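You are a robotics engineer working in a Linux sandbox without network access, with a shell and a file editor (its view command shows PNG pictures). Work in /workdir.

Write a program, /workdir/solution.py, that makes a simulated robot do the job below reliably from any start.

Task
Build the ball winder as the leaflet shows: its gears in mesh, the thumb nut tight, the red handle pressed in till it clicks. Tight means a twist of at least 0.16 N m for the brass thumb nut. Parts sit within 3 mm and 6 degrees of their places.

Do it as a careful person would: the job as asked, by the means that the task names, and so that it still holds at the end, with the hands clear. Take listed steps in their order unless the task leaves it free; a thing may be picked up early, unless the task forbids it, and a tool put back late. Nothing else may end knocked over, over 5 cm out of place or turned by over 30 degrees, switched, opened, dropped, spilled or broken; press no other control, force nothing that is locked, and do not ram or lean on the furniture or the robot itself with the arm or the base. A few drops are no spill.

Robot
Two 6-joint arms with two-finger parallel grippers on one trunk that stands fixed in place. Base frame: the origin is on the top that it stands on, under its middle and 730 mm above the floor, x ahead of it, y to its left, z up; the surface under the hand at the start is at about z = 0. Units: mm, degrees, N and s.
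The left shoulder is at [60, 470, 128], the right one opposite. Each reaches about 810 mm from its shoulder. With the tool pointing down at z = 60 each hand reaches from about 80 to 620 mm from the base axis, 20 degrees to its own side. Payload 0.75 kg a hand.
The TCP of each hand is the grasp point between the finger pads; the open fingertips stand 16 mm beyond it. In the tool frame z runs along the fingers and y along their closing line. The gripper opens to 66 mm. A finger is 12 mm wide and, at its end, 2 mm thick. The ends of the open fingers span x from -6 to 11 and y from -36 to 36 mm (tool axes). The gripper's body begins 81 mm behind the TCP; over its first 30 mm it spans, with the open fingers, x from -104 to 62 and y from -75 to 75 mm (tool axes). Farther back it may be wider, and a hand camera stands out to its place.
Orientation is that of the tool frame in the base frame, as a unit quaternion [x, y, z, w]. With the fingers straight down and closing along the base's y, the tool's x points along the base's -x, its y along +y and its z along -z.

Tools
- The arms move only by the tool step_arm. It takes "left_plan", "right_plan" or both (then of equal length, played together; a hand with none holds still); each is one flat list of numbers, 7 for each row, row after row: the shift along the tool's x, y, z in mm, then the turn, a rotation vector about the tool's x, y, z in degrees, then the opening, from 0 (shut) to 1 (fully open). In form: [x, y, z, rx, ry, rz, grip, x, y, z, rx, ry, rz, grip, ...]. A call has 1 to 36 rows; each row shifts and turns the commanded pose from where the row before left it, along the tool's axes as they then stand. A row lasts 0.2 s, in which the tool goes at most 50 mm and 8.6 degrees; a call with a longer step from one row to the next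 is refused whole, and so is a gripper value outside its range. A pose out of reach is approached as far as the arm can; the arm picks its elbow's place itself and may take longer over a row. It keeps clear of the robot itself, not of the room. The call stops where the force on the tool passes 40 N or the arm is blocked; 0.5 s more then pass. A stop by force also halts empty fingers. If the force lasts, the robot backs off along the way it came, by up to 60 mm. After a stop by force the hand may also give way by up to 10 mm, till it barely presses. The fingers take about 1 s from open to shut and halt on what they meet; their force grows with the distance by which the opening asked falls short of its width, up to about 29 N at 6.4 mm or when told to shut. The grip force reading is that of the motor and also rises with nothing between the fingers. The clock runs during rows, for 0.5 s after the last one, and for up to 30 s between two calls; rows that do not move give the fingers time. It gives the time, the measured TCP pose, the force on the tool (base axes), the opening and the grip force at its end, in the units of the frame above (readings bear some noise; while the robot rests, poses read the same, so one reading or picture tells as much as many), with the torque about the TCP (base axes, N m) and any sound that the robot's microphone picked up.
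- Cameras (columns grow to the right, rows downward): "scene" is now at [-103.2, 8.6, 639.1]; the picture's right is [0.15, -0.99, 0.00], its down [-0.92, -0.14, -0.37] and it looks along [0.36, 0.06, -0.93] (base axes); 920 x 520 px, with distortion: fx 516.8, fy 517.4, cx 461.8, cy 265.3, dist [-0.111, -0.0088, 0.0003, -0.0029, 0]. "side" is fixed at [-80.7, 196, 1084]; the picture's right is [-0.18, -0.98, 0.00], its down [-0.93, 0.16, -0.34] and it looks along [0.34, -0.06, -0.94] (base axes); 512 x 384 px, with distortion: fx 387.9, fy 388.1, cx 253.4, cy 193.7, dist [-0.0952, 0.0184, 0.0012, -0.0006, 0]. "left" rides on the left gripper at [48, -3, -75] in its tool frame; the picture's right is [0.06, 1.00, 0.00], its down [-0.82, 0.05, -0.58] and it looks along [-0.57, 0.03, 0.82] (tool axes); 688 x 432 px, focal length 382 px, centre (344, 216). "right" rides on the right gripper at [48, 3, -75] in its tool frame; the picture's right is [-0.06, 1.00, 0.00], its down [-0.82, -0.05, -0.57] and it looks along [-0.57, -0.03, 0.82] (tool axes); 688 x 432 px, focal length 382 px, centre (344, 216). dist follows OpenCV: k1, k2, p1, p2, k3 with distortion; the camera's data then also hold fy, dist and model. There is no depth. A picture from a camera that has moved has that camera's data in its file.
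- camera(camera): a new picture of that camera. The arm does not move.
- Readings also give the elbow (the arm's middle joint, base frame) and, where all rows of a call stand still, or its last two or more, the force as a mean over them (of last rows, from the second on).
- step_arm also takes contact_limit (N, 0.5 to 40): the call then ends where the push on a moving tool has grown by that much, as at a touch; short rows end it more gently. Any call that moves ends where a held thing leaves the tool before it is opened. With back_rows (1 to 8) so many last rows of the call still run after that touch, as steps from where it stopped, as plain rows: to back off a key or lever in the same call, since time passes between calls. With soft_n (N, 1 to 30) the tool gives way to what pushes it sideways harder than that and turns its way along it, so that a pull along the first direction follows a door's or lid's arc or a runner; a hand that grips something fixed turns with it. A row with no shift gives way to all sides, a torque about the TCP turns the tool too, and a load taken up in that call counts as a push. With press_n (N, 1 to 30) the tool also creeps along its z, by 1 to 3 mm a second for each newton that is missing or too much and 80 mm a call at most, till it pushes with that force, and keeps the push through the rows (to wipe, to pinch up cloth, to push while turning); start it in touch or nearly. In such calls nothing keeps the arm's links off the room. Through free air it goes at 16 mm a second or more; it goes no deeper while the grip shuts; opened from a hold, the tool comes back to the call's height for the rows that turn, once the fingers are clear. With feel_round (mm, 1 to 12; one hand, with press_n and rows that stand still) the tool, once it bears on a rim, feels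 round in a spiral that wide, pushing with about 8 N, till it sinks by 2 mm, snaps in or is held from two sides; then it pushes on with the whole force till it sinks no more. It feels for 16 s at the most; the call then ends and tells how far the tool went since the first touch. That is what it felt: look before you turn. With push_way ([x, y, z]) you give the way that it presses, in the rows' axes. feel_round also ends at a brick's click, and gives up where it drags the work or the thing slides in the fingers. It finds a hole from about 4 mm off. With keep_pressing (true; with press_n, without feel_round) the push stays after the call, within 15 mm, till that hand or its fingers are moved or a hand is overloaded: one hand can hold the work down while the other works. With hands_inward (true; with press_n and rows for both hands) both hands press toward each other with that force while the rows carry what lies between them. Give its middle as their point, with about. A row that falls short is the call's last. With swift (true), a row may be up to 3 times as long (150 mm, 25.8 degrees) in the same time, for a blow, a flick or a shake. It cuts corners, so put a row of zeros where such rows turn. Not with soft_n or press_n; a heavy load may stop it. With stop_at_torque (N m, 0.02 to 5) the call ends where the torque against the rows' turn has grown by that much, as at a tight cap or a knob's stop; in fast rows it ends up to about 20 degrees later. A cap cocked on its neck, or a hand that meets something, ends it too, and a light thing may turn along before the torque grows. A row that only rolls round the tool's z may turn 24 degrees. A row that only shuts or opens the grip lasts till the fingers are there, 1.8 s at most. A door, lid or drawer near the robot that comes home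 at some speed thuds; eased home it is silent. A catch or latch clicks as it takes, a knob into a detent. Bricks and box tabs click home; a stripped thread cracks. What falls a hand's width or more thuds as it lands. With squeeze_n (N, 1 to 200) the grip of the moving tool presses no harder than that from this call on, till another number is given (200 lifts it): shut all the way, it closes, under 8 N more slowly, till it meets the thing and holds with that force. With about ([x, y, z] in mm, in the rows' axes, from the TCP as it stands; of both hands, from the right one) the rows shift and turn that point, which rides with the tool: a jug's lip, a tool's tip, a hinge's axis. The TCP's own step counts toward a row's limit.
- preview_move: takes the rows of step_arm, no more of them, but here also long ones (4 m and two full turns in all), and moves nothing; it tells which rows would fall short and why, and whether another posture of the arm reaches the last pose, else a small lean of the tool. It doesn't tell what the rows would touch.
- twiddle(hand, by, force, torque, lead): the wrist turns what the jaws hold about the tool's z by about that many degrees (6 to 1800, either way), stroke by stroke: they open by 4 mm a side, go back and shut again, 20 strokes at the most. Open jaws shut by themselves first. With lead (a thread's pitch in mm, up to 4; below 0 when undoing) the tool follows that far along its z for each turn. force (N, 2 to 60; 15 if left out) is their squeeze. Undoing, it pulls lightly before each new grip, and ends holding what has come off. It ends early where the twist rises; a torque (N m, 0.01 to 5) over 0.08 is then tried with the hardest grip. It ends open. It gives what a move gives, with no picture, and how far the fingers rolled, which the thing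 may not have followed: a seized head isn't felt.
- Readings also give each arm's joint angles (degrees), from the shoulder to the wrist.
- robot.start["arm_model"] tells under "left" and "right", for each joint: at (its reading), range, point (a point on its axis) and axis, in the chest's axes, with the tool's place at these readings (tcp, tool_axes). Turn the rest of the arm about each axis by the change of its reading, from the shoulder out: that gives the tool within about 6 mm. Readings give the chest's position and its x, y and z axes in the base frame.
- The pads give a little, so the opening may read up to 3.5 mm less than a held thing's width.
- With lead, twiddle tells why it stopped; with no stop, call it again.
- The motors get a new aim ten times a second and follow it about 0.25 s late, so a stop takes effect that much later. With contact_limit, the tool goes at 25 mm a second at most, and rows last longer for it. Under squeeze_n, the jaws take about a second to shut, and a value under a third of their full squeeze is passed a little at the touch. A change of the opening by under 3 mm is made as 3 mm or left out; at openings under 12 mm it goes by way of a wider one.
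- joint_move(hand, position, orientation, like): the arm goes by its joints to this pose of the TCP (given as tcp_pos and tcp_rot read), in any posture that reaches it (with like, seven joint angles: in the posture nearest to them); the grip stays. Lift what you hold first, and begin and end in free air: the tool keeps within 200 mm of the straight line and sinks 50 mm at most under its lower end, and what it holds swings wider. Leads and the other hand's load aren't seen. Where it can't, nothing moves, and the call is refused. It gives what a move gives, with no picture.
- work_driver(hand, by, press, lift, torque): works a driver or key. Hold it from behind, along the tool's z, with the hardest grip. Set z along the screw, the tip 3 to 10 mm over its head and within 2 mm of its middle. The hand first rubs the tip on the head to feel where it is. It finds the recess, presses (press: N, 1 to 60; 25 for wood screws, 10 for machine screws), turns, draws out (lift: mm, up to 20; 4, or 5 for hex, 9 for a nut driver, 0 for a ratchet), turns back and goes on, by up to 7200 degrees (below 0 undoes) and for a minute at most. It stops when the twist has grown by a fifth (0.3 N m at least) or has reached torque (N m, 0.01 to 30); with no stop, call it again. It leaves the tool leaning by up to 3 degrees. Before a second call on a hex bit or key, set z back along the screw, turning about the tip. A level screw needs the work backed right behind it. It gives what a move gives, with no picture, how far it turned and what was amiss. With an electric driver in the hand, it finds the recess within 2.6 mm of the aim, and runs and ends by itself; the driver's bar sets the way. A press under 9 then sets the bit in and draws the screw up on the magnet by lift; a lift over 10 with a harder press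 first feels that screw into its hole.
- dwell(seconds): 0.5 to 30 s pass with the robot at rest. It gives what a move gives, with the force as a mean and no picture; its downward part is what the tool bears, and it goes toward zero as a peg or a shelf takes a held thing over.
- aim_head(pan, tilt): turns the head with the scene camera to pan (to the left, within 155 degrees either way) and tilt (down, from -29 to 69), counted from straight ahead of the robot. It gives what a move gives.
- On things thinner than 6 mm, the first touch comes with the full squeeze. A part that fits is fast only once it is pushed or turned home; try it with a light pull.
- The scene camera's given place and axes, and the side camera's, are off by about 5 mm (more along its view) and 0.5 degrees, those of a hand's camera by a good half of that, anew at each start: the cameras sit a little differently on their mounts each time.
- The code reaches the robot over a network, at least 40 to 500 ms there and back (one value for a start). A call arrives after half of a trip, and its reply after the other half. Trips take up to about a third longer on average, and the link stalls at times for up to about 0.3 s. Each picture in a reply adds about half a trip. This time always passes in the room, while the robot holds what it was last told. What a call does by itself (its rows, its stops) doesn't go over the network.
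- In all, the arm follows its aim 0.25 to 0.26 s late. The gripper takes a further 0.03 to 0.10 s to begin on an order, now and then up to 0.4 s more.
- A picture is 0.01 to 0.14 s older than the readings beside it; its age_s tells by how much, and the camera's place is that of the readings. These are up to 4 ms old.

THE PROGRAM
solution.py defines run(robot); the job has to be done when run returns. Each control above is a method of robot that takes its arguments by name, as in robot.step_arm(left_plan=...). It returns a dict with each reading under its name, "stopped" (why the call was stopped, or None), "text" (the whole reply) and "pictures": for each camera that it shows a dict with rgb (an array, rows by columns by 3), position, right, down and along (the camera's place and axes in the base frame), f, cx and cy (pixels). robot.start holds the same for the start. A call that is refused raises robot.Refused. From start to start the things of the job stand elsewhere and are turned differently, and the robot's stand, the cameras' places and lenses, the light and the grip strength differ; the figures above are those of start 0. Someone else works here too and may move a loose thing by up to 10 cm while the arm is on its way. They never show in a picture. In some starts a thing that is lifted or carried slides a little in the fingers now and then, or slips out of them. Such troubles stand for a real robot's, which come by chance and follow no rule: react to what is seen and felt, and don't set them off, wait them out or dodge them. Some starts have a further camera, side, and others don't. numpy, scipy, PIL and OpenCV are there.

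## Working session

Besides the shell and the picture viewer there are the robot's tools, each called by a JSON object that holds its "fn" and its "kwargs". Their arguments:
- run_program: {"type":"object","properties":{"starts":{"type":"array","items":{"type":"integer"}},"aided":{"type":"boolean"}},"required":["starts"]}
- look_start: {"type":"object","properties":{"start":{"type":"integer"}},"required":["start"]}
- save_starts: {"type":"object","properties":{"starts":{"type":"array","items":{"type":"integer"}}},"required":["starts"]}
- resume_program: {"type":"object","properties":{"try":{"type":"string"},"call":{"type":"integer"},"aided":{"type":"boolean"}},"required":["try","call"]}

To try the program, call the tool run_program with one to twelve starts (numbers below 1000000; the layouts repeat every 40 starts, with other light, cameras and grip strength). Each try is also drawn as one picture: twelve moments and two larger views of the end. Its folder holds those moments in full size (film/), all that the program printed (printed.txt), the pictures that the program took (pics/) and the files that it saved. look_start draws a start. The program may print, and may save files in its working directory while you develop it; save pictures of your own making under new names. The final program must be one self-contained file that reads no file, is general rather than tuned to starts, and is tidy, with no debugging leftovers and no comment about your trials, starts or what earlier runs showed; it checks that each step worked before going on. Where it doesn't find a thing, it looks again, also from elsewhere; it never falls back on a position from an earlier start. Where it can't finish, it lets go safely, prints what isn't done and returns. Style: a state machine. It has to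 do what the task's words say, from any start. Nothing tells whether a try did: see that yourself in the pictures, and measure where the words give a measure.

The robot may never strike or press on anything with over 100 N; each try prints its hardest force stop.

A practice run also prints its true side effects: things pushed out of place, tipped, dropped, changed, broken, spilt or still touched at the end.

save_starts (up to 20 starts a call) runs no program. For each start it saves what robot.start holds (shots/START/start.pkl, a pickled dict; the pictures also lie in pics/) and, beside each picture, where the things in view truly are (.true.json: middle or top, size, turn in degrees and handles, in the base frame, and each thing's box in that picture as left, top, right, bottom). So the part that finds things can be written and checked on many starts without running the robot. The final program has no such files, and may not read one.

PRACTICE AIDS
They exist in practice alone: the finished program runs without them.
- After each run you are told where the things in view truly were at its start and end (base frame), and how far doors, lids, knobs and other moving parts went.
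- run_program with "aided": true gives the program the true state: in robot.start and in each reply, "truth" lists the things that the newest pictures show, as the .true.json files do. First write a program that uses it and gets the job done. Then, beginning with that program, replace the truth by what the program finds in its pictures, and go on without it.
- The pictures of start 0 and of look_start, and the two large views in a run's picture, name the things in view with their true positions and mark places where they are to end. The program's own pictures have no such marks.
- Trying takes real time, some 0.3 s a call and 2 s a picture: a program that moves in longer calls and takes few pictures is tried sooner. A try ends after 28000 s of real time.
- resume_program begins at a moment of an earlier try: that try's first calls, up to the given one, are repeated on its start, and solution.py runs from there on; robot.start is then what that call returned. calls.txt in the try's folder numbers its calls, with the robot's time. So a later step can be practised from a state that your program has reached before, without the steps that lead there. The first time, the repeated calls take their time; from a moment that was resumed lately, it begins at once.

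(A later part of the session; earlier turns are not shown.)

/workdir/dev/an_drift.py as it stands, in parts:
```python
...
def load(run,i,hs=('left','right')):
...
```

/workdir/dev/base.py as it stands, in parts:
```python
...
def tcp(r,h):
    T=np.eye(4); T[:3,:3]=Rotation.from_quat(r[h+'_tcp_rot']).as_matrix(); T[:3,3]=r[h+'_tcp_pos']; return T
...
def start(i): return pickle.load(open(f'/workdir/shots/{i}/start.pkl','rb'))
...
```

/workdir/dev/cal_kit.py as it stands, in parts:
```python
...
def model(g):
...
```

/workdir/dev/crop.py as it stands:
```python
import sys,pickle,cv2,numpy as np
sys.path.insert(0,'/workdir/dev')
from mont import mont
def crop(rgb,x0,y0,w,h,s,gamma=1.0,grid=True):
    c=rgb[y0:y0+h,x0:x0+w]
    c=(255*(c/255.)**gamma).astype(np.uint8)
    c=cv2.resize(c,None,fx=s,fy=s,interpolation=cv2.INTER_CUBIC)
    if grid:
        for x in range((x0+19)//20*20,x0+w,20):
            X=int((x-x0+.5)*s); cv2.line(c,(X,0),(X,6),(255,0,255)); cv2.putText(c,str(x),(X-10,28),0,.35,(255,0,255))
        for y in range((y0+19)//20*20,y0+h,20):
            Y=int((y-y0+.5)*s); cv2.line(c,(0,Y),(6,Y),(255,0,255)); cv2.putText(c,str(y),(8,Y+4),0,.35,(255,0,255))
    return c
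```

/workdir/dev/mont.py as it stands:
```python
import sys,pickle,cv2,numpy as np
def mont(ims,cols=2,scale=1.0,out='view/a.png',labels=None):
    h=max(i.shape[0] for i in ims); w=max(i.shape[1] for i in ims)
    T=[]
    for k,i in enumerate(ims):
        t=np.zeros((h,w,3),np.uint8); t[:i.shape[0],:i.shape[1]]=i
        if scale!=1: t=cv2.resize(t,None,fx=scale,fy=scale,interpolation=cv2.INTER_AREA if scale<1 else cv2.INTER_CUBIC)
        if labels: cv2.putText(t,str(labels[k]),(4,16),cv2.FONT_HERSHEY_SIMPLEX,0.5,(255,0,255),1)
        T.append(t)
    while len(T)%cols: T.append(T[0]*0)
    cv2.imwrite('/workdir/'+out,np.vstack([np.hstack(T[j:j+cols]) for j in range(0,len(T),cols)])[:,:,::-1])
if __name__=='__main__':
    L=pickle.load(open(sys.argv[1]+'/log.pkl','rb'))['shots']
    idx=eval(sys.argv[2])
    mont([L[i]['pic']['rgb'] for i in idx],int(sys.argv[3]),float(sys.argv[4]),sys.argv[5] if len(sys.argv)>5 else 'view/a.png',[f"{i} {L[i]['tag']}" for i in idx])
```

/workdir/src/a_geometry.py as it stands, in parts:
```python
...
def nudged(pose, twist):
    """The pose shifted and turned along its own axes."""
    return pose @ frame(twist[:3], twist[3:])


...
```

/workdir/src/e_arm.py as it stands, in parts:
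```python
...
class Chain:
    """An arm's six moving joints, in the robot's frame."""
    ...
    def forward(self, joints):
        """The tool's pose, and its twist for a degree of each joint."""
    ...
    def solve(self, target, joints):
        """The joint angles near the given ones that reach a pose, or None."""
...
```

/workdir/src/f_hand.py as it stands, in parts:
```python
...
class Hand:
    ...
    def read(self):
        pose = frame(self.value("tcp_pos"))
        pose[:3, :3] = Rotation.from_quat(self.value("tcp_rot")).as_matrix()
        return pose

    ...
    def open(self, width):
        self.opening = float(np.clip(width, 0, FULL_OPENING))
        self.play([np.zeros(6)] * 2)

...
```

```bash
cd /workdir && cat > dev/an_tau.py <<'EOF'
exec(open('/workdir/dev/base.py').read())
def analyse(G,model,h,r0):
    C=Chain(model[h],r0); cmd=tcp(r0,h); X=[];Y=[];Q=[]
    for n,k,r in G:
        if n!='step_arm' and n!='dwell': continue
        if 'press_n' in k or r['stopped']: break
        for row in np.reshape(k.get(h+'_plan',[]),(-1,7)): cmd=nudged(cmd,row[:6])
        T=tcp(r,h); q=C.solve(T,np.array(r[h+'_joint angles'])[C.used]); qc=C.solve(cmd,q); J=C.forward(q)[1]
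        F=np.array(r.get(h+'_mean force') or r[h+'_force']); W=np.r_[T[:3,:3].T@F/1000*180/np.pi,T[:3,:3].T@np.array(r[h+'_torque'])]
        X.append(qc-q); Y.append(J.T@W); Q.append(q)
    X=np.array(X);Y=np.array(Y)
    for j in range(6):
        A=np.c_[Y[3:,j],np.ones(len(Y)-3)]; c=np.linalg.lstsq(A,X[3:,j],rcond=None)[0]; print(j,'deg/Nm %.3f off %.2f resid %.3f spread %.3f'%(c[0],c[1],np.std(A@c-X[3:,j]),np.std(X[3:,j])),'tau',np.percentile(Y[3:,j],[5,95]))
    return X,Y,Q
for s in (1,2,3):
    L=pickle.load(open(f'runs/006_start{s}/log.pkl','rb')); print(s); analyse([g[:3] for g in L['log']],L['model'],'right',start(s))
L=pickle.load(open(f'runs/008_start0/log.pkl','rb')); X,Y,Q=analyse(L['log'],start(0)['arm_model'],'right',start(0))
for x,y in zip(X,Y): print(x,y)
EOF
python dev/an_tau.py
```

```text
1
0 deg/Nm -0.277 off -0.10 resid 0.108 spread 0.137 tau [-0.45  0.48]
1 deg/Nm 0.244 off -0.92 resid 0.639 spread 0.734 tau [-1.71  2.25]
2 deg/Nm -0.121 off -0.14 resid 0.308 spread 0.563 tau [-4.78  5.42]
3 deg/Nm -0.784 off 0.72 resid 0.182 spread 0.237 tau [-0.32  0.28]
4 deg/Nm 0.090 off -0.00 resid 0.301 spread 0.366 tau [-3.19  3.22]
5 deg/Nm -3.826 off -0.25 resid 0.202 spread 0.266 tau [-0.06  0.07]
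2
0 deg/Nm -0.247 off -0.11 resid 0.109 spread 0.130 tau [-0.36  0.44]
1 deg/Nm 0.190 off -0.51 resid 0.617 spread 0.673 tau [-1.58  2.26]
2 deg/Nm -0.082 off -0.05 resid 0.208 spread 0.369 tau [-4.72  5.  ]
3 deg/Nm -0.769 off 0.58 resid 0.161 spread 0.208 tau [-0.26  0.25]
4 deg/Nm 0.046 off 0.07 resid 0.236 spread 0.257 tau [-3.08  3.02]
5 deg/Nm -3.358 off -0.21 resid 0.183 spread 0.222 tau [-0.06  0.06]
3
0 deg/Nm -0.444 off -0.06 resid 0.132 spread 0.190 tau [-0.49  0.46]
1 deg/Nm 0.149 off -0.61 resid 0.703 spread 0.726 tau [-1.62  2.12]
2 deg/Nm -0.104 off -0.03 resid 0.271 spread 0.429 tau [-4.04  4.61]
3 deg/Nm -0.699 off 0.59 resid 0.136 spread 0.195 tau [-0.3   0.27]
4 deg/Nm 0.103 off -0.02 resid 0.276 spread 0.339 tau [-2.48  2.83]
5 deg/Nm -3.622 off -0.21 resid 0.178 spread 0.230 tau [-0.05  0.06]
0 deg/Nm -0.095 off -0.14 resid 0.131 spread 0.133 tau [-0.38  0.34]
1 deg/Nm -0.305 off -0.68 resid 0.828 spread 0.961 tau [-2.16  2.41]
2 deg/Nm -0.094 off 0.01 resid 0.295 spread 0.383 tau [-3.94  4.06]
3 deg/Nm -1.432 off 0.50 resid 0.216 spread 0.248 tau [-0.12  0.1 ]
4 deg/Nm 0.017 off -0.16 resid 0.193 spread 0.195 tau [-2.68  2.38]
5 deg/Nm -1.993 off -0.23 resid 0.204 spread 0.212 tau [-0.05  0.05]
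[ 0.01  0.03 -0.03 -0.    0.    0.01] [-0.27  0.27 -0.44 -0.25 -0.29  0.  ]
[ 0.01  0.03 -0.03 -0.    0.    0.01] [ 0.06  0.11 -0.2  -0.02  0.01  0.03]
[ 0.11 -0.9   0.81  0.18 -0.14  0.17] [-0.34 -0.04 -3.07 -0.28 -2.1   0.01]
[ 0.05 -0.19  0.17 -0.31 -0.38 -0.31] [ 0.17  0.32 -2.45  0.18 -1.2   0.04]
[-0.24  0.01 -0.24  0.72  0.08 -0.51] [-0.44  0.65  3.82 -0.05  2.38  0.04]
[-0.06  0.01 -0.11  0.64 -0.25 -0.15] [ 0.25 -0.    2.11  0.02  1.91  0.  ]
[-0.13  0.01 -0.11  0.59 -0.14 -0.54] [-0.16  2.23  5.14 -0.11  3.85  0.03]
[-0.45 -1.49  0.41  0.66 -0.32 -0.31] [ 0.08 -0.19 -3.83 -0.1  -2.25 -0.05]
[-0.02  0.56  0.19  0.33 -0.03 -0.16] [-0.14 -1.77 -1.56  0.02 -0.04  0.06]
[ 0.    0.31 -0.34  0.36  0.05 -0.21] [-0.21  0.9   4.14 -0.08  2.09 -0.04]
[-0.11  0.48  0.32  0.41 -0.38 -0.51] [ 0.05 -1.53 -1.14  0.05  0.08  0.02]
[-0.21  0.53 -0.48  0.32 -0.18 -0.23] [ 0.21  0.87  3.99  0.07  2.38 -0.01]
[-0.17  0.52 -0.45  0.24 -0.04 -0.14] [ 0.17 -0.1   2.31  0.07  1.76 -0.  ]
[ 0.17 -1.57 -0.49  0.11  0.09  0.41] [-0.08  2.2   0.53 -0.02 -0.74 -0.01]
[-0.04 -0.06  0.55  0.37 -0.19  0.15] [-0.26 -2.21 -1.54 -0.05 -0.05 -0.03]
[-0.29 -0.13  0.72  0.47 -0.66 -0.24] [ 0.24 -1.72 -1.41  0.08 -0.16 -0.01]
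[-0.27 -0.55  0.18  0.75 -0.17 -0.38] [-0.21 -1.49 -2.56 -0.23 -1.27 -0.02]
[-0.15 -0.61 -0.23  0.4  -0.12 -0.26] [-0.36  1.35  3.55 -0.01  2.19  0.03]
[-0.07 -1.4   0.36  0.56 -0.31 -0.71] [-0.36 -1.09 -3.35 -0.11 -2.12  0.  ]
[-0.23 -1.88 -0.88  0.62  0.37 -0.21] [-0.06  2.9   1.38  0.02 -0.44 -0.01]
[ 0.02 -2.01 -0.61  0.36  0.13 -0.02] [-0.32  1.88 -0.15 -0.07 -0.98 -0.03]
[-0.15 -2.19  0.18  0.81 -0.26 -0.6 ] [ 0.12 -0.38 -4.08  0.   -3.13  0.01]
[-0.23 -2.18  0.08  0.58 -0.22 -0.4 ] [ 0.01  2.48  1.05 -0.07 -0.55  0.04]
[-0.06 -0.38 -0.14  0.6  -0.14 -0.16] [-0.4  -0.61 -1.56 -0.06 -0.84  0.05]
[-0.22 -0.05  0.17  0.88 -0.1  -0.13] [ 0.44 -1.35 -1.47  0.05 -0.41 -0.01]
[-0.36  0.13  0.28  0.65 -0.22 -0.18] [-0.07 -2.28 -1.64  0.06 -0.09  0.01]
[-0.18  0.09  0.53  0.63 -0.42 -0.07] [-0.27 -2.12 -1.58 -0.09 -0.11 -0.03]
[ 0.    0.04  0.02  0.49 -0.06  0.03] [-0.19 -1.97 -1.93 -0.   -0.47  0.01]
[ 0.04  0.09  0.45  0.63 -0.37 -0.12] [ 0.45 -1.84 -1.33  0.04 -0.04 -0.06]
[-0.21 -1.3   0.33  0.58 -0.4  -0.09] [ 0.18 -1.25 -3.66  0.13 -2.32  0.01]
[-0.23 -2.06 -0.18  0.92 -0.31 -0.27] [-0.13  2.35  1.2  -0.14 -0.22 -0.04]
[-0.19 -2.24  0.44  0.43  0.04 -0.27] [ 0.18 -0.75 -4.61 -0.05 -3.71  0.01]
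[ 0.02 -2.15 -0.25  0.27 -0.14 -0.27] [-0.17  1.06 -2.24 -0.02 -2.27  0.  ]
[-0.25  0.07  0.43  0.85 -0.18 -0.24] [ 0.08 -1.72 -1.21 -0.1  -0.01 -0.02]
[-0.25  0.07  0.42  0.85 -0.16 -0.24] [ 0.09 -2.05 -1.52 -0.09 -0.12 -0.03]
```

```bash
cd /workdir; ls; ls src dev runs; wc -l src/*; cat src/0_head.py src/a_geometry.py src/b_edges.py
```

```text
dev
pics
runs
shots
solution.py
src
start0
view
dev:
__pycache__
an_col.py
an_drift.py
an_hyst.py
an_tau.py
base.py
cal_finger.py
cal_kit.py
cal_lathe.py
cal_prof.py
crop.py
dbg.py
explib.py
kin.py
kit.pkl
mont.py
mounts.pkl
show.py
t_scene.py

runs:
003_start0
004_start0
005_start0
006_start1
006_start2
006_start3
007_start10
008_start0

src:
0_head.py
a_geometry.py
b_edges.py
c_things.py
d_sight.py
e_arm.py
f_hand.py
g_bench.py
   15 src/0_head.py
   69 src/a_geometry.py
  217 src/b_edges.py
  154 src/c_things.py
  205 src/d_sight.py
   90 src/e_arm.py
  201 src/f_hand.py
   85 src/g_bench.py
 1036 total
"""Builds the ball winder: gear, spindle, crank wheel, thumb nut, handle and yarn guide.

Lengths are in mm and angles in degrees. Poses are 4 x 4 matrices in the kit's frame, whose
origin lies on the table under the middle of the winder's base, with y along the base.
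"""
from collections import namedtuple
from functools import cached_property

import cv2
import numpy as np
from scipy.linalg import block_diag
from scipy.spatial.transform import Rotation

UP = np.array([0.0, 0.0, 1.0])
FULL_OPENING = 66.0
# ---------------------------------------------------------------- poses

def unit(v):
    v = np.asarray(v, float)
    return v / np.maximum(np.linalg.norm(v, axis=-1, keepdims=True), 1e-12)


def frame(shift=(0, 0, 0), turn=(0, 0, 0)):
    """A 4 x 4 pose from a shift in mm and a rotation vector in degrees."""
    pose = np.eye(4)
    pose[:3, :3] = cv2.Rodrigues(np.radians(np.asarray(turn, float)))[0]
    pose[:3, 3] = shift
    return pose


def inverse(pose):
    back = np.eye(4)
    back[:3, :3] = pose[:3, :3].T
    back[:3, 3] = -pose[:3, :3].T @ pose[:3, 3]
    return back


def carry(pose, points):
    return np.asarray(points, float) @ pose[:3, :3].T + pose[:3, 3]


def turn_of(pose):
    return Rotation.from_matrix(pose[:3, :3]).as_rotvec(degrees=True)


def twist_of(pose):
    return np.r_[pose[:3, 3], turn_of(pose)]


def nudged(pose, twist):
    """The pose shifted and turned along its own axes."""
    return pose @ frame(twist[:3], twist[3:])


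def shifted(pose, shift):
    """The pose shifted along the outer axes."""
    return frame(shift) @ pose


def wrap(angle, period=360.0):
    return (angle + period / 2) % period - period / 2


def bearing(v):
    return float(np.degrees(np.arctan2(v[1], v[0])))


def heading(angle):
    return np.array([np.cos(np.radians(angle)), np.sin(np.radians(angle)), 0.0])


def angle_between(a, b):
    return float(np.degrees(np.arccos(np.clip(unit(a) @ unit(b), -1, 1))))


def swing(a, b):
    """The shortest turn that takes direction a to direction b."""
    return frame(turn=unit(np.cross(a, b)) * angle_between(a, b))


def hand_pose(place, yaw, tilt=0.0, roll=0.0):
    """Fingers down, the hand camera looking towards yaw; tilt lifts its view."""
    return (frame(place, (0, 0, yaw)) @ frame(turn=(0, -tilt, 0))
            @ frame(turn=(roll, 0, 0)) @ np.diag([-1.0, 1, -1, 1]))
# ---------------------------------------------------------------- outlines
# An outline is an array with a row for each sample of an edge: its point, its
# direction, the way out of the face, and the face's colour against what is
# beside it (all zero: any contrast will do).

ANY = (0.0, 0.0, 0.0)
DARK = (-0.58, -0.58, -0.58)
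LIGHT = (0.58, 0.58, 0.58)
WARM = (0.62, 0.15, -0.77)
TEAL = (-0.82, 0.38, 0.44)
RED = (0.82, -0.41, -0.41)
ORANGE = (0.72, -0.05, -0.69)
WHITE = (0.1, 0.4, 0.9)


def samples(points, along, out, tone):
    return np.hstack([np.broadcast_to(np.asarray(column, float), np.shape(points))
                      for column in (points, along, out, tone)])


def line(a, b, out, tone, step=4.0):
    a, b = np.asarray(a, float), np.asarray(b, float)
    count = max(int(np.linalg.norm(b - a) / step), 1)
    share = (np.arange(count)[:, None] + 0.5) / count
    return samples(a + share * (b - a), unit(b - a), out, tone)


def ring(centre, radius, tone, count=24):
    angle = np.arange(count) * 2 * np.pi / count
    out = np.c_[np.cos(angle), np.sin(angle), 0 * angle]
    return samples(np.asarray(centre, float) + radius * out, np.cross(UP, out), out, tone)


def rectangle(half_x, half_y, z, tone, step=4.0):
    corners = np.array([[half_x, half_y, z], [-half_x, half_y, z],
                        [-half_x, -half_y, z], [half_x, -half_y, z]])
    return np.vstack([line(a, b, unit(np.cross(b - a, UP)), tone, step)
                      for a, b in zip(corners, np.roll(corners, -1, 0))])


def flanks(eye, low, high, tone, step=3.0, axis=(0.0, 0.0)):
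    """The two outlines of a cone from low to high, each (radius, z), seen from eye."""
    (r0, z0), (r1, z1) = low, high
    foot = np.array([axis[0], axis[1], 0.0])
    eye = eye - foot
    radius = r0 + (r1 - r0) * (eye[2] - z0) / (z1 - z0)
    distance = np.hypot(eye[0], eye[1])
    if abs(radius) > 0.9 * distance:
        return np.zeros((0, 12))
    spread = np.degrees(np.arccos(radius / distance))
    outs = [heading(bearing(eye) + side * spread) for side in (-1, 1)]
    return np.vstack([line(foot + r0 * out + z0 * UP, foot + r1 * out + z1 * UP, out, tone, step)
                      for out in outs])


def moved(pose, outline):
    turned = outline[:, :9].reshape(-1, 3, 3) @ pose[:3, :3].T
    turned[:, 0] += pose[:3, 3]
    return np.hstack([turned.reshape(-1, 9), outline[:, 9:]])


class Shot:
    """A picture with its lens; `blocked` marks the pixels that the fingers cover."""

    def __init__(self, picture):
        self.rgb = cv2.GaussianBlur(picture["rgb"].astype(np.float32), (0, 0), 0.7)
        self.height, self.width = self.rgb.shape[:2]
        self.focal = np.array([picture["f"], picture.get("fy", picture["f"])], float)
        self.centre = np.array([picture["cx"], picture["cy"]], float) - 0.5
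        self.dist = np.asarray(picture.get("dist", np.zeros(5)), float)
        u, _, v = np.linalg.svd(np.c_[picture["right"], picture["down"], picture["along"]])
        self.pose = frame(picture["position"])
        self.pose[:3, :3] = u @ v
        self.blocked = np.zeros((self.height, self.width), np.uint8)
        self.anchored = False

    def project(self, points):
        """Pixels of points given in the camera's own frame."""
        flat = points[..., :2] / np.maximum(points[..., 2:], 5.0)
        if self.dist.any():
            k1, k2, p1, p2, k3 = self.dist
            x, y = flat[..., 0], flat[..., 1]
            r2 = np.minimum(x * x + y * y, 1.6)
            gain = 1 + r2 * (k1 + r2 * (k2 + r2 * k3))
            flat = np.stack([x * gain + 2 * p1 * x * y + p2 * (r2 + 2 * x * x),
                             y * gain + p1 * (r2 + 2 * y * y) + 2 * p2 * x * y], -1)
        return flat * self.focal + self.centre

    def pixels(self, points):
        return self.project(carry(inverse(self.pose), points))

    def rays(self, pixels):
        flat = (np.asarray(pixels, float).reshape(-1, 1, 2) - self.centre) / self.focal
        flat = cv2.undistortPoints(flat, np.eye(3), self.dist).reshape(-1, 2)
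        return np.c_[flat, np.ones(len(flat))] @ self.pose[:3, :3].T

    def on_level(self, pixels, z):
        rays, eye = self.rays(pixels), self.pose[:3, 3]
        return eye + rays * ((z - eye[2]) / np.minimum(rays[:, 2], -0.05))[:, None]

    def sees(self, points, margin=3):
        u, v = np.round(self.project(points)).astype(int).T
        seen = ((points[:, 2] > 20) & (u >= margin) & (u < self.width - margin)
                & (v >= margin) & (v < self.height - margin))
        seen[seen] = self.blocked[v[seen], u[seen]] == 0
        return seen

    def colours(self, pixels):
        grid = pixels.reshape(len(pixels), -1, 2).astype(np.float32)
        found = cv2.remap(self.rgb, grid, None, cv2.INTER_LINEAR, borderMode=cv2.BORDER_REPLICATE)
        return found.reshape(pixels.shape[:-1] + (3,))

    def across(self, outline):
        """Pixels of an outline (camera frame), with the normals that point out of its faces."""
        at = self.project(outline[:, :3])
        along = unit(self.project(outline[:, :3] + 0.1 * outline[:, 3:6]) - at)
        out = self.project(outline[:, :3] + 0.1 * outline[:, 6:9]) - at
        normal = np.c_[along[:, 1], -along[:, 0]]
        return at, normal * np.where(np.sum(normal * out, 1) < 0, -1, 1)[:, None]

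    def contrast(self, outline, reach):
        """How well each offset along the normals shows the edge, and the colour steps there."""
        at, normal = self.across(outline)
        steps = np.arange(-reach - 2, reach + 3)[None, :, None]
        track = at[:, None] + steps * normal[:, None]
        side = np.c_[-normal[:, 1], normal[:, 0]][:, None]
        colour = sum(self.colours(track + k * side) for k in (-1.3, 0, 1.3)) / 3
        level = np.log(colour + 10)
        rise = level[:, :-2] - level[:, 2:]
        tone = outline[:, None, 9:]
        score = np.where(tone.any(2), np.sum(rise * tone, 2), 0.6 * np.linalg.norm(rise, axis=2))
        return at, normal, score, colour[:, :-2] - colour[:, 2:]

    def seek(self, outline, reach):
        """For each sample: the nearest edge's pixel, the normal, and how clear it is (0 to 1)."""
        at, normal, score, steps = self.contrast(outline, reach)
        rows = np.arange(len(at))
        offsets = np.arange(-reach, reach + 1)
        peaks = (score[:, 1:-1] >= score[:, :-2]) & (score[:, 1:-1] >= score[:, 2:])
        best = np.argmax(score[:, 1:-1] * peaks * np.exp(-0.5 * (offsets / (0.7 * reach)) ** 2), 1) + 1
        clear = np.clip((score[rows, best] - 0.025) / 0.06, 0, 1) * peaks[rows, best - 1]
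        slope = np.sum(steps * unit(steps[rows, best])[:, None], 2)
        near = np.clip(best[:, None] + np.arange(-1, 2), 1, 2 * reach + 1)
        best = near[rows, np.argmax(slope[rows[:, None], near], 1)]
        before, top, after = (slope[rows, best + k] for k in (-1, 0, 1))
        fine = np.clip(0.5 * (after - before) / np.maximum(2 * top - before - after, 1e-3), -0.7, 0.7)
        return at + (best - reach - 1 + fine)[:, None] * normal, normal, clear

    def best_shift(self, outline, reach):
        """The shift in pixels that lays an outline best on the picture's edges, and its score."""
        outline = outline[::1 + len(outline) // 150]
        at, normal = self.across(outline)
        offsets = np.arange(-reach, reach + 1, 1 + reach // 12)
        u = np.clip(np.round(at[:, :1]).astype(int) + offsets, 0, self.width - 1)
        v = np.clip(np.round(at[:, 1:]).astype(int) + offsets, 0, self.height - 1)
        slope = self.slope[v[:, :, None], u[:, None, :]]
        weights = (-outline[:, 9:, None] * normal[:, None, :]).reshape(-1, 6).astype(np.float32)
        votes = np.tanh(np.einsum("nvuk,nk->nvu", slope, weights) / 0.1).mean(0)
        votes = votes * (1 - 0.05 * (offsets[:, None] ** 2 + offsets ** 2) / reach ** 2)
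        row, column = np.unravel_index(np.argmax(votes), votes.shape)
        return np.array([offsets[column], offsets[row]], float), float(votes[row, column])

    @cached_property
    def slope(self):
        level = cv2.GaussianBlur(np.log(self.rgb + 10), (0, 0), 1.5)
        slope = np.stack([cv2.Sobel(level, cv2.CV_32F, 1, 0), cv2.Sobel(level, cv2.CV_32F, 0, 1)], -1) / 4
        slope[self.blocked > 0] = 0
        return slope.reshape(self.height, self.width, 6)


def slopes(function, x, step=0.05):
    """A function's value at x and its Jacobian."""
    value = function(x)
    return value, np.stack([(function(x + step * e) - value) / step for e in np.eye(len(x))], -1)


Fit = namedtuple("Fit", "x covariance support count evidence")


def fit_outlines(views, covariance, reaches=(8, 5, 3, 2), search=0):
    """Finds the parameters x (zero before, with this covariance) that lay outlines on edges.

    A view is (shot, place, outline): place(x) is a thing's pose in the camera's frame, and
    outline(pose) gives its unhidden samples. With search, each view is first slid over the picture.
    """
    prior = np.linalg.inv(covariance)
    x = np.zeros(len(prior))
    for reach in ([0] if search else []) + list(reaches):
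        rows, misses, clears = [], [], []
        for shot, place, outline in views:
            pose = place(x)
            own = outline(pose)
            own = own[shot.sees(carry(pose, own[:, :3]))]
            if len(own) < 4:
                continue
            at, jacobian = slopes(lambda y: shot.project(carry(place(y), own[:, :3])), x)
            if reach:
                target, normal, clear = shot.seek(moved(pose, own), reach)
                rows.append(np.einsum("ni,nik->nk", normal, jacobian))
                misses.append(np.sum((target - at) * normal, 1))
                clears.append(clear)
            else:
                shift, _ = shot.best_shift(moved(pose, own), search)
                rows.append(jacobian.reshape(-1, len(x)))
                misses.append(np.tile(shift, len(own)))
                clears.append(np.full(2 * len(own), 1.0 / len(own)))
        if not rows:
            return Fit(x, np.asarray(covariance), 0.0, 0, np.zeros_like(prior))
        rows, misses, clears = np.vstack(rows), np.concatenate(misses), np.concatenate(clears)
        step = np.zeros(len(x))
        for scale in (max(reach, 1) * np.array([1.0, 0.6, 0.4, 0.3, 0.25]) if reach else [1e3]):
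            weight = clears / (1 + ((misses - rows @ step) / scale) ** 2) ** 2 / max(reach / 3, 1) ** 2
            evidence = rows.T @ (rows * weight[:, None])
            step = np.linalg.solve(evidence + prior, rows.T @ (weight * misses) - prior @ x)
        x = x + step
    count = float(np.sum(clears * (np.abs(misses - rows @ step) < 1.0)))
    return Fit(x, np.linalg.inv(evidence + prior), count / len(clears), count, evidence)
```

```bash
cd /workdir; cat src/c_things.py src/d_sight.py
```

```text
# ---------------------------------------------------------------- solids

Solid = namedtuple("Solid", "pose half round")


def drum(radius, low, high, x=0.0, y=0.0):
    return Solid(frame((x, y, (low + high) / 2)), np.array([radius, radius, (high - low) / 2]), True)


def block(half_x, half_y, low, high, x=0.0, y=0.0):
    return drum(0, low, high, x, y)._replace(half=np.array([half_x, half_y, (high - low) / 2]), round=False)


def placed(pose, solids):
    return [solid._replace(pose=pose @ solid.pose) for solid in solids]


def hidden(solids, points, eye, grow):
    """Which points the solids, grown by so much, hide from the eye."""
    hit = np.zeros(len(points), bool)
    for solid in solids:
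        back, half = inverse(solid.pose), np.maximum(solid.half + grow, 0.1)
        start = carry(back, points)
        way = carry(back, eye) - start + 1e-9
        ends = np.stack([(-half - start) / way, (half - start) / way])
        enter, leave = ends.min(0), ends.max(0)
        if solid.round:
            square = np.sum(way[:, :2] ** 2, 1)
            middle = -np.sum(start[:, :2] * way[:, :2], 1) / square
            rest = middle ** 2 - (np.sum(start[:, :2] ** 2, 1) - half[0] ** 2) / square
            chord = np.sign(rest) * np.sqrt(np.abs(rest))
            enter[:, 0], leave[:, 0] = middle - chord, middle + chord
        hit |= np.maximum(enter.max(1), 0) < np.minimum(leave.min(1), 1)
    return hit


def gaps(solids, points):
    """Each point's distance from the nearest solid, below zero inside."""
    least = np.full(len(points), np.inf)
    for solid in solids:
        own = np.abs(carry(inverse(solid.pose), points))
        if solid.round:
            own[:, 0], own[:, 1] = np.hypot(own[:, 0], own[:, 1]), 0
        over = own - solid.half
        least = np.minimum(least, np.linalg.norm(np.maximum(over, 0), axis=1) + np.minimum(over.max(1), 0))
    return least


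# ---------------------------------------------------------------- the kit

BOARD_TOP, BASE_TOP, WASHER_TOP = 9.0, 37.0, 38.2
SPINDLE_Y, GEAR_Y, WHEEL_Y, GUIDE_Y = 45.0, 2.7, -74.6, 120.0
POST_TOPS = {SPINDLE_Y: 89.5, GEAR_Y: 59.5, WHEEL_Y: 82.0}
BOARD = block(115, 300, 0, BOARD_TOP, 45, -5)
BASE = block(60, 140, BOARD_TOP, BASE_TOP)
HOLDER = block(16, 41, BOARD_TOP, 26.7, 105, 220)
POSTS = [drum(4, BASE_TOP, top, 0, y) for y, top in POST_TOPS.items()]
FIXTURES = [BOARD, BASE, HOLDER]
TABLE = block(2000, 2000, -50, 0)
# Behind the board stand the leaflet, leaning back, and other people's things.
BACKDROP = block(200, 900, -200, 600, 200, 0)._replace(pose=frame((190, 0, 0), (0, 25, 0)) @ frame((200, 0, 200)))
KIT_OUTLINE = np.vstack(
    [rectangle(60, 140, BASE_TOP, ANY),
     moved(frame((45, -5, 0)), rectangle(111, 295.8, BOARD_TOP, DARK, 6.0)),
     moved(frame((105, 220, 0)), rectangle(16.1, 41.1, 26.6, ANY)),
     ring((0, GUIDE_Y, BASE_TOP), 4.2, DARK, 16), ring((105, 195, 26.6), 4.5, DARK, 12)]
    + [ring((0, y, WASHER_TOP), 9.1, ANY, 20) for y in POST_TOPS])
KIT_OUTLINE[:200, 9:] = (0.8, 0.55, -0.2)


def ground(points):
    """The height of the table, board, base or holder under each point."""
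    height = np.zeros(len(points))
    for solid in (BOARD, HOLDER, BASE):
        over = np.all(np.abs(points[:, :2] - solid.pose[:2, 3]) < solid.half[:2], 1)
        height[over] = solid.pose[2, 3] + solid.half[2]
    return height


# ---------------------------------------------------------------- the parts

def tooth_outline(count, shape, tone):
    """The edge of a gear's face at z = 0; shape lists (radius, half width) from root to tip."""
    edges = [samples([[shape[-1][0], 0, 0]], (0, 1, 0), (1, 0, 0), tone)]
    gap = heading(180 / count)
    edges.append(samples([shape[0][0] * gap], np.cross(UP, gap), gap, tone))
    for side in (1, -1):
        for (r0, w0), (r1, w1) in zip(shape, shape[1:]):
            out = unit([w0 - w1, side * (r1 - r0), 0])
            edges.append(line((r0, side * w0, 0), (r1, side * w1, 0), out, tone, 1.5))
    return np.vstack([moved(frame(turn=(0, 0, 360 * k / count)), np.vstack(edges)) for k in range(count)])


class Part:
    """A turned part: its profile lists (radius, z) from the middle of its foot to its top."""

    def __init__(self, name, tone, profile, holes=(), teeth=0, shape=None):
        self.name, self.tone, self.teeth = name, tone, teeth
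        self.profile = np.array(profile, float)
        self.height = self.profile[-1, 1]
        self.middle = self.height / 2 * UP
        self.radius = shape[-1][0] if teeth else self.profile[:, 0].max()
        self.walls = [(a, b) for a, b in zip(self.profile, self.profile[1:]) if b[1] > a[1]]
        self.core = [drum(min(a[0], b[0]), a[1], b[1]) for a, b in self.walls]
        self.solids = [drum(max(a[0], b[0]), a[1], b[1]) for a, b in self.walls]
        steps = unit(np.diff(self.profile, axis=0))
        faces = np.c_[steps[:, 1], -steps[:, 0]]
        rims, self.faces, self.corner = [], [], []
        for k, (radius, z) in enumerate(self.profile[1:-1]):
            if teeth and k < 2:
                rim = moved(frame(z * UP), tooth_outline(teeth, shape, tone))
            else:
                rim = ring(z * UP, radius, tone, int(np.clip(2 * radius, 16, 64)))
            rims.append(rim)
            self.faces.append(np.stack([out * rim[:, 6:9] + up * UP for out, up in faces[k:k + 2]], 1))
            self.corner.append(np.full(len(rim), wrap(bearing(steps[k + 1]) - bearing(steps[k]))))
        self.rims, self.faces, self.corner = np.vstack(rims), np.vstack(self.faces), np.concatenate(self.corner)
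        self.hull = self.rims[::1 + len(self.rims) // 250, :3]
        self.holes = [(ring((x, 0, z), radius, DARK, 16), 1 if z else -1) for x, z, radius in holes]
        if teeth:
            self.solids[0] = drum(self.radius, 0, self.profile[2, 1])
            self.walls = self.walls[1:]

    def outline(self, eye):
        """The edges that show from this eye, in the part's own frame."""
        facing = np.einsum("nki,ni->nk", self.faces, eye - self.rims[:, :3]) > 0
        crease = facing.all(1) & (np.abs(self.corner) > 30)
        rims = self.rims.copy()
        rims[crease, 9:] = ANY
        edges = [rims[crease | ((facing[:, 0] != facing[:, 1]) & (self.corner > 0))]]
        edges += [flanks(eye, low, high, self.tone, 2.5) for low, high in self.walls if high[1] - low[1] > 3]
        edges += [hole for hole, side in self.holes if side * (eye[2] - hole[0, 2]) > 20]
        edges = np.vstack(edges)
        return edges[~hidden(self.core, edges[:, :3], eye, -0.3)]

    def resting(self, pose):
        """The pose let down, or raised, until the part touches the ground."""
        hull = carry(pose, self.hull)
        return shifted(pose, np.max(ground(hull) - hull[:, 2]) * UP)


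GEAR = Part("small gear", ORANGE, [(0, 0), (20.2, 0), (20.2, 12), (11, 12), (11, 22), (0, 22)],
            [(0, 22, 4.15), (0, 0, 4.15)], 14, [(20.2, 2.83), (24, 2.69), (27.5, 1.0)])
WHEEL = Part("crank wheel", TEAL, [(0, 0), (48.1, 0), (48.1, 12), (14, 12), (14, 30), (0, 30)],
             [(0, 30, 4.15), (0, 0, 4.15)], 30, [(48.1, 2.96), (52, 2.42), (55.1, 0.83)])
NUT = Part("thumb nut", WARM, [(0, 0), (9, 0), (9, 4), (13.3, 4), (13.3, 13.8), (0, 13.8)],
           [(0, 13.8, 3.3), (0, 0, 3.3)])
SPINDLE = Part("spindle", WHITE, [(0, 0), (19, 0), (19, 28), (44.2, 28), (44.2, 32), (18.4, 32), (17.6, 101.8),
                                  (20, 104.3), (20, 111.6), (17, 115), (0, 115)])
HANDLE = Part("handle", RED, [(0, 0), (2.8, 0), (3.7, 0.9), (3.7, 10.8), (6.3, 10.8), (5.75, 38.5), (9.15, 53.3),
                              (9.1, 67), (5.8, 71), (0, 71)])
GUIDE = Part("yarn guide", DARK, [(0, 0), (2.9, 0), (4, 1.2), (4, 16), (6.5, 16), (6.5, 66), (3, 70), (0, 70)])
PARTS = [GEAR, SPINDLE, WHEEL, NUT, HANDLE, GUIDE]
CRANK_RADIUS = 37.0
# ---------------------------------------------------------------- finding things

MAT_SPOTS = np.array([[x, y, BOARD_TOP] for x in range(-60, 151, 10) for y in range(-290, 281, 10)], float)
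MAT_SPOTS = MAT_SPOTS[ground(MAT_SPOTS) == BOARD_TOP]
WORK_AREA = block(200, 420, -50, 50, 50, 0)
WORK_GRID = np.array([[x, y, 20] for x in range(-125, 226, 50) for y in range(-400, 401, 50)], float)

# Tests on the log ratios red/green and green/blue and the log brightness, against the mat's.
COLOURS = {
    GEAR: lambda a, b, light: (b > 0.55) & (a > 0.52 * b) & (a < 1.2 * b) & (a + b > 1.1),
    SPINDLE: lambda a, b, light: (light > 0.3) & (np.abs(a) < 0.25) & (b < 0.25),
    WHEEL: lambda a, b, light: a < -0.3,
    NUT: lambda a, b, light: (b > 0.6) & (a < 0.5 * b),
    HANDLE: lambda a, b, light: (a > 0.45) & (b < 0.45 * a),
    GUIDE: lambda a, b, light: (light < -0.5) & (np.abs(a) < 0.25) & (np.abs(b) < 0.3),
}

# Tilts in which a part comes to rest: as it is laid out, leaning on an edge, and after a tumble.
STANCES = {
    GEAR: ((0,), (16, 30), (90, 155, 180)),
    SPINDLE: ((0,), (10,), (47, 106, 180)),
    WHEEL: ((0,), (8, 18, 30), (156, 180)),
    NUT: ((0,), (18, 45), (90,)),
    HANDLE: ((85,), (73, 98), (0, 180)),
    GUIDE: ((90,), (78, 102), (0,)),
}

Sighting = namedtuple("Sighting", "pose quality")


def tints(shot, grey):
    level = np.log(shot.rgb + 10) - grey
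    return level[..., 0] - level[..., 1], level[..., 1] - level[..., 2], level[..., 1]


def mat_grey(shot, solids):
    """The mat's colour in this picture, or None if too little of it shows."""
    spots = MAT_SPOTS[shot.sees(carry(inverse(shot.pose), MAT_SPOTS))]
    spots = spots[~hidden(solids, spots + UP, shot.pose[:3, 3], 0)]
    if len(spots) < 25:
        return None
    level = np.log(shot.colours(shot.pixels(spots)) + 10)
    return np.median(level[level[:, 1] >= np.percentile(level[:, 1], 40)], 0)


def patches(shot, mask, z):
    """The outlines of a mask's patches, laid on the level z."""
    mask = cv2.morphologyEx((mask & (shot.blocked == 0)).astype(np.uint8), cv2.MORPH_OPEN, np.ones((3, 3)))
    contours = cv2.findContours(mask, cv2.RETR_EXTERNAL, cv2.CHAIN_APPROX_NONE)[0]
    return [shot.on_level(c, z)[:, :2].astype(np.float32) for c in contours if len(c) > 12]


def kit_edges(eye, solids):
    points = KIT_OUTLINE[:, :3]
    return KIT_OUTLINE[~(hidden([BASE, HOLDER], points, eye, -0.5) | hidden(POSTS + solids, points, eye, 1.0))]


def fit_kit(shot, place, covariance, solids, reaches=(8, 5, 3, 2), search=0):
    """Fits the kit's edges; place(x) is the camera's pose."""
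    view = (shot, lambda x: inverse(place(x)), lambda pose: kit_edges(inverse(pose)[:3, 3], solids))
    return fit_outlines([view], covariance, reaches, search)


def find_kit(shot):
    """The kit's pose in the robot's frame from a picture of the head, or None."""
    level = np.log(shot.rgb + 10).reshape(-1, 3)
    a, b, light = tints(shot, np.median(level[level[:, 1] > np.median(level[:, 1])], 0))
    wood = cv2.morphologyEx(((b > 0.17) & (b < 0.6) & (a > 0.05)).astype(np.uint8), cv2.MORPH_OPEN, np.ones((7, 7)))
    found = []
    for patch in patches(shot, wood > 0, BASE_TOP):
        centre, (across, along), yaw = cv2.minAreaRect(patch)
        if across > along:
            across, along, yaw = along, across, yaw + 90
        if not (90 < across < 190 and 220 < along < 360):
            continue
        for turn in (0, 180):
            guess = frame((*centre, 0), (0, 0, yaw + turn))
            fit = fit_kit(shot, lambda x: inverse(nudged(guess, x)) @ shot.pose,
                          np.diag([15, 15, 5, 0.6, 0.6, 4]) ** 2, [], (12, 8, 5, 3, 2), 20)
            kit = nudged(guess, fit.x)
            found.append(Sighting(frame((*kit[:2, 3], 0), (0, 0, bearing(kit[:, 0]))), fit.support))
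    best = max(found, key=lambda sighting: sighting.quality, default=None)
    return best.pose if best and best.quality > 0.55 else None


def part_edges(part, eye, pose, solids):
    """The part's edges, in its own frame, that an eye sees past the other solids."""
    edges = part.outline(carry(inverse(pose), eye))
    return edges[~hidden(solids, carry(pose, edges[:, :3]), eye, -0.8)]


def refine(part, pose, shots, solids, spread, reaches=(8, 5, 3, 2), search=0):
    """Fits a part's pose to pictures; spread is the doubt of its middle, then of its turn."""
    middle = carry(pose, part.middle)

    def at(x):
        return frame(middle + x[:3], x[3:]) @ shifted(pose, -middle)

    def view(shot):
        back = inverse(shot.pose)
        return (shot, lambda x: back @ at(x),
                lambda seen: part_edges(part, shot.pose[:3, 3], shot.pose @ seen, solids))

    fit = fit_outlines([view(shot) for shot in shots], np.diag(spread) ** 2.0, reaches, search)
    return Sighting(at(fit.x), fit.support * min(fit.count / 20, 1))


def stances(part, tilts):
    for tilt in tilts:
        count = 1 if tilt % 180 == 0 else 24 if part.height > 50 and 60 < tilt < 120 else 8
        for way in np.arange(count) * 360 / count:
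            for spin in np.arange(3) * 120 / part.teeth if part.teeth else [0]:
                yield frame(turn=tilt * heading(way)) @ frame(turn=(0, 0, spin))


def doubt_at_rest(part, pose):
    """How far a resting part may be off: hardly at all in height and tilt if it stands flat."""
    if abs(pose[2, 2]) > 0.999:
        return 4, 4, 1, 0.5, 0.5, 8
    return 4, 4, 4, 8, 8, 8


def rest_on_ray(part, pose, shot, pixel):
    """The part at rest where its middle shows at this pixel."""
    for _ in range(3):
        middle = carry(pose, part.middle)
        pose = shifted(pose, shot.on_level(pixel, middle[2])[0] - middle)
        rested = part.resting(pose)
        pose = shifted(pose, 0.7 * (rested[:3, 3] - pose[:3, 3]))
    return rested


def slide(part, pose, shot, solids, reach):
    """The pixel, within reach mm, at which the part's middle fits best, and the score there."""
    eye, middle = shot.pose[:3, 3], carry(pose, part.middle)
    edges = moved(inverse(shot.pose) @ pose, part_edges(part, eye, pose, solids))
    edges = edges[edges[:, 9:].any(1) & shot.sees(edges[:, :3])]
    if len(edges) < 12:
        return shot.pixels(middle), 0.0
    shift, score = shot.best_shift(edges, int(reach * shot.focal[0] / np.linalg.norm(middle - eye)) + 1)
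    return shot.pixels(middle) + shift, score


def match_near(part, guesses, shot, solids, reach, spread):
    """The best fit near some guessed poses of a part that need not rest on the ground."""
    slid = sorted(((*slide(part, pose, shot, solids, reach), pose) for pose in guesses), key=lambda s: -s[1])
    found = []
    for pixel, _, pose in slid[:3]:
        middle = carry(pose, part.middle)
        way = unit(shot.rays(pixel)[0]) * np.linalg.norm(middle - shot.pose[:3, 3])
        found.append(refine(part, shifted(pose, shot.pose[:3, 3] + way - middle), [shot], solids, spread))
    return max(found, key=lambda sighting: sighting.quality)


def match_resting(part, tilts, places, shot, solids, reach):
    """Fits of a part that rests with one of these tilts near one of these places."""
    slid = []
    for place in places:
        for stance in stances(part, tilts):
            pose = part.resting(shifted(stance, place - carry(stance, part.middle)))
            slid.append((*slide(part, pose, shot, solids, reach), pose))
    slid.sort(key=lambda entry: -entry[1])
    poses = [rest_on_ray(part, pose, shot, pixel) for pixel, score, pose in slid[:4] if score > 0.1]
    return [refine(part, pose, [shot], solids, doubt_at_rest(part, pose)) for pose in poses]


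def coloured(part, pose, shot, mask, solids):
    """The share of the part's unhidden body that has its colour in the picture."""
    body = carry(pose, part.hull * (0.7, 0.7, 0.9) + 0.1 * part.middle)
    body = body[shot.sees(carry(inverse(shot.pose), body)) & ~hidden(solids, body, shot.pose[:3, 3], -0.8)]
    u, v = np.round(shot.pixels(body)).astype(int).T
    return float(np.mean(mask[v, u])) if len(body) else 0.0


def places_of(part, shot, mask):
    """Where patches of the part's colour lie in the work area, the likeliest first."""
    area = max(np.pi * part.radius ** 2, 1.4 * part.radius * part.height)
    found = []
    for patch in patches(shot, mask, BOARD_TOP + min(part.height / 2, part.radius)):
        centre = np.array([*cv2.minAreaRect(patch)[0], 0.0])
        share = cv2.contourArea(patch) / area
        if gaps([WORK_AREA], centre[None])[0] < 0 and 0.08 < share < 4:
            found.append((abs(np.log(share)), centre))
    return [place for _, place in sorted(found, key=lambda entry: entry[0])][:4]


def find_part(part, shot, grey, solids, near=None):
    """Looks for a loose part near a given place, then wherever else it may show."""
    mask = COLOURS[part](*tints(shot, grey))
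    groups = [] if near is None else [([near], 12 + part.height / 5)]
    if part in (SPINDLE, GUIDE):
        groups.append((WORK_GRID[shot.sees(carry(inverse(shot.pose), WORK_GRID))], 30))
    else:
        groups += [([place], 8 + part.height / 5) for place in places_of(part, shot, mask)]
    best = Sighting(None, 0.0)
    for tilts, likelihood in zip(STANCES[part], (1.0, 0.9, 0.8)):
        for places, reach in groups:
            if best.quality > 0.8 * likelihood or not tilts:
                break
            for pose, quality in match_resting(part, tilts, places, shot, solids, reach):
                quality *= min(0.5 + coloured(part, pose, shot, mask, solids), 1) * likelihood
                if tilts is STANCES[part][1] and np.ptp(ground(carry(pose, 1.3 * part.hull))) == 0:
                    quality *= 0.7
                best = max(best, Sighting(pose, quality), key=lambda sighting: sighting.quality)
    return best
```

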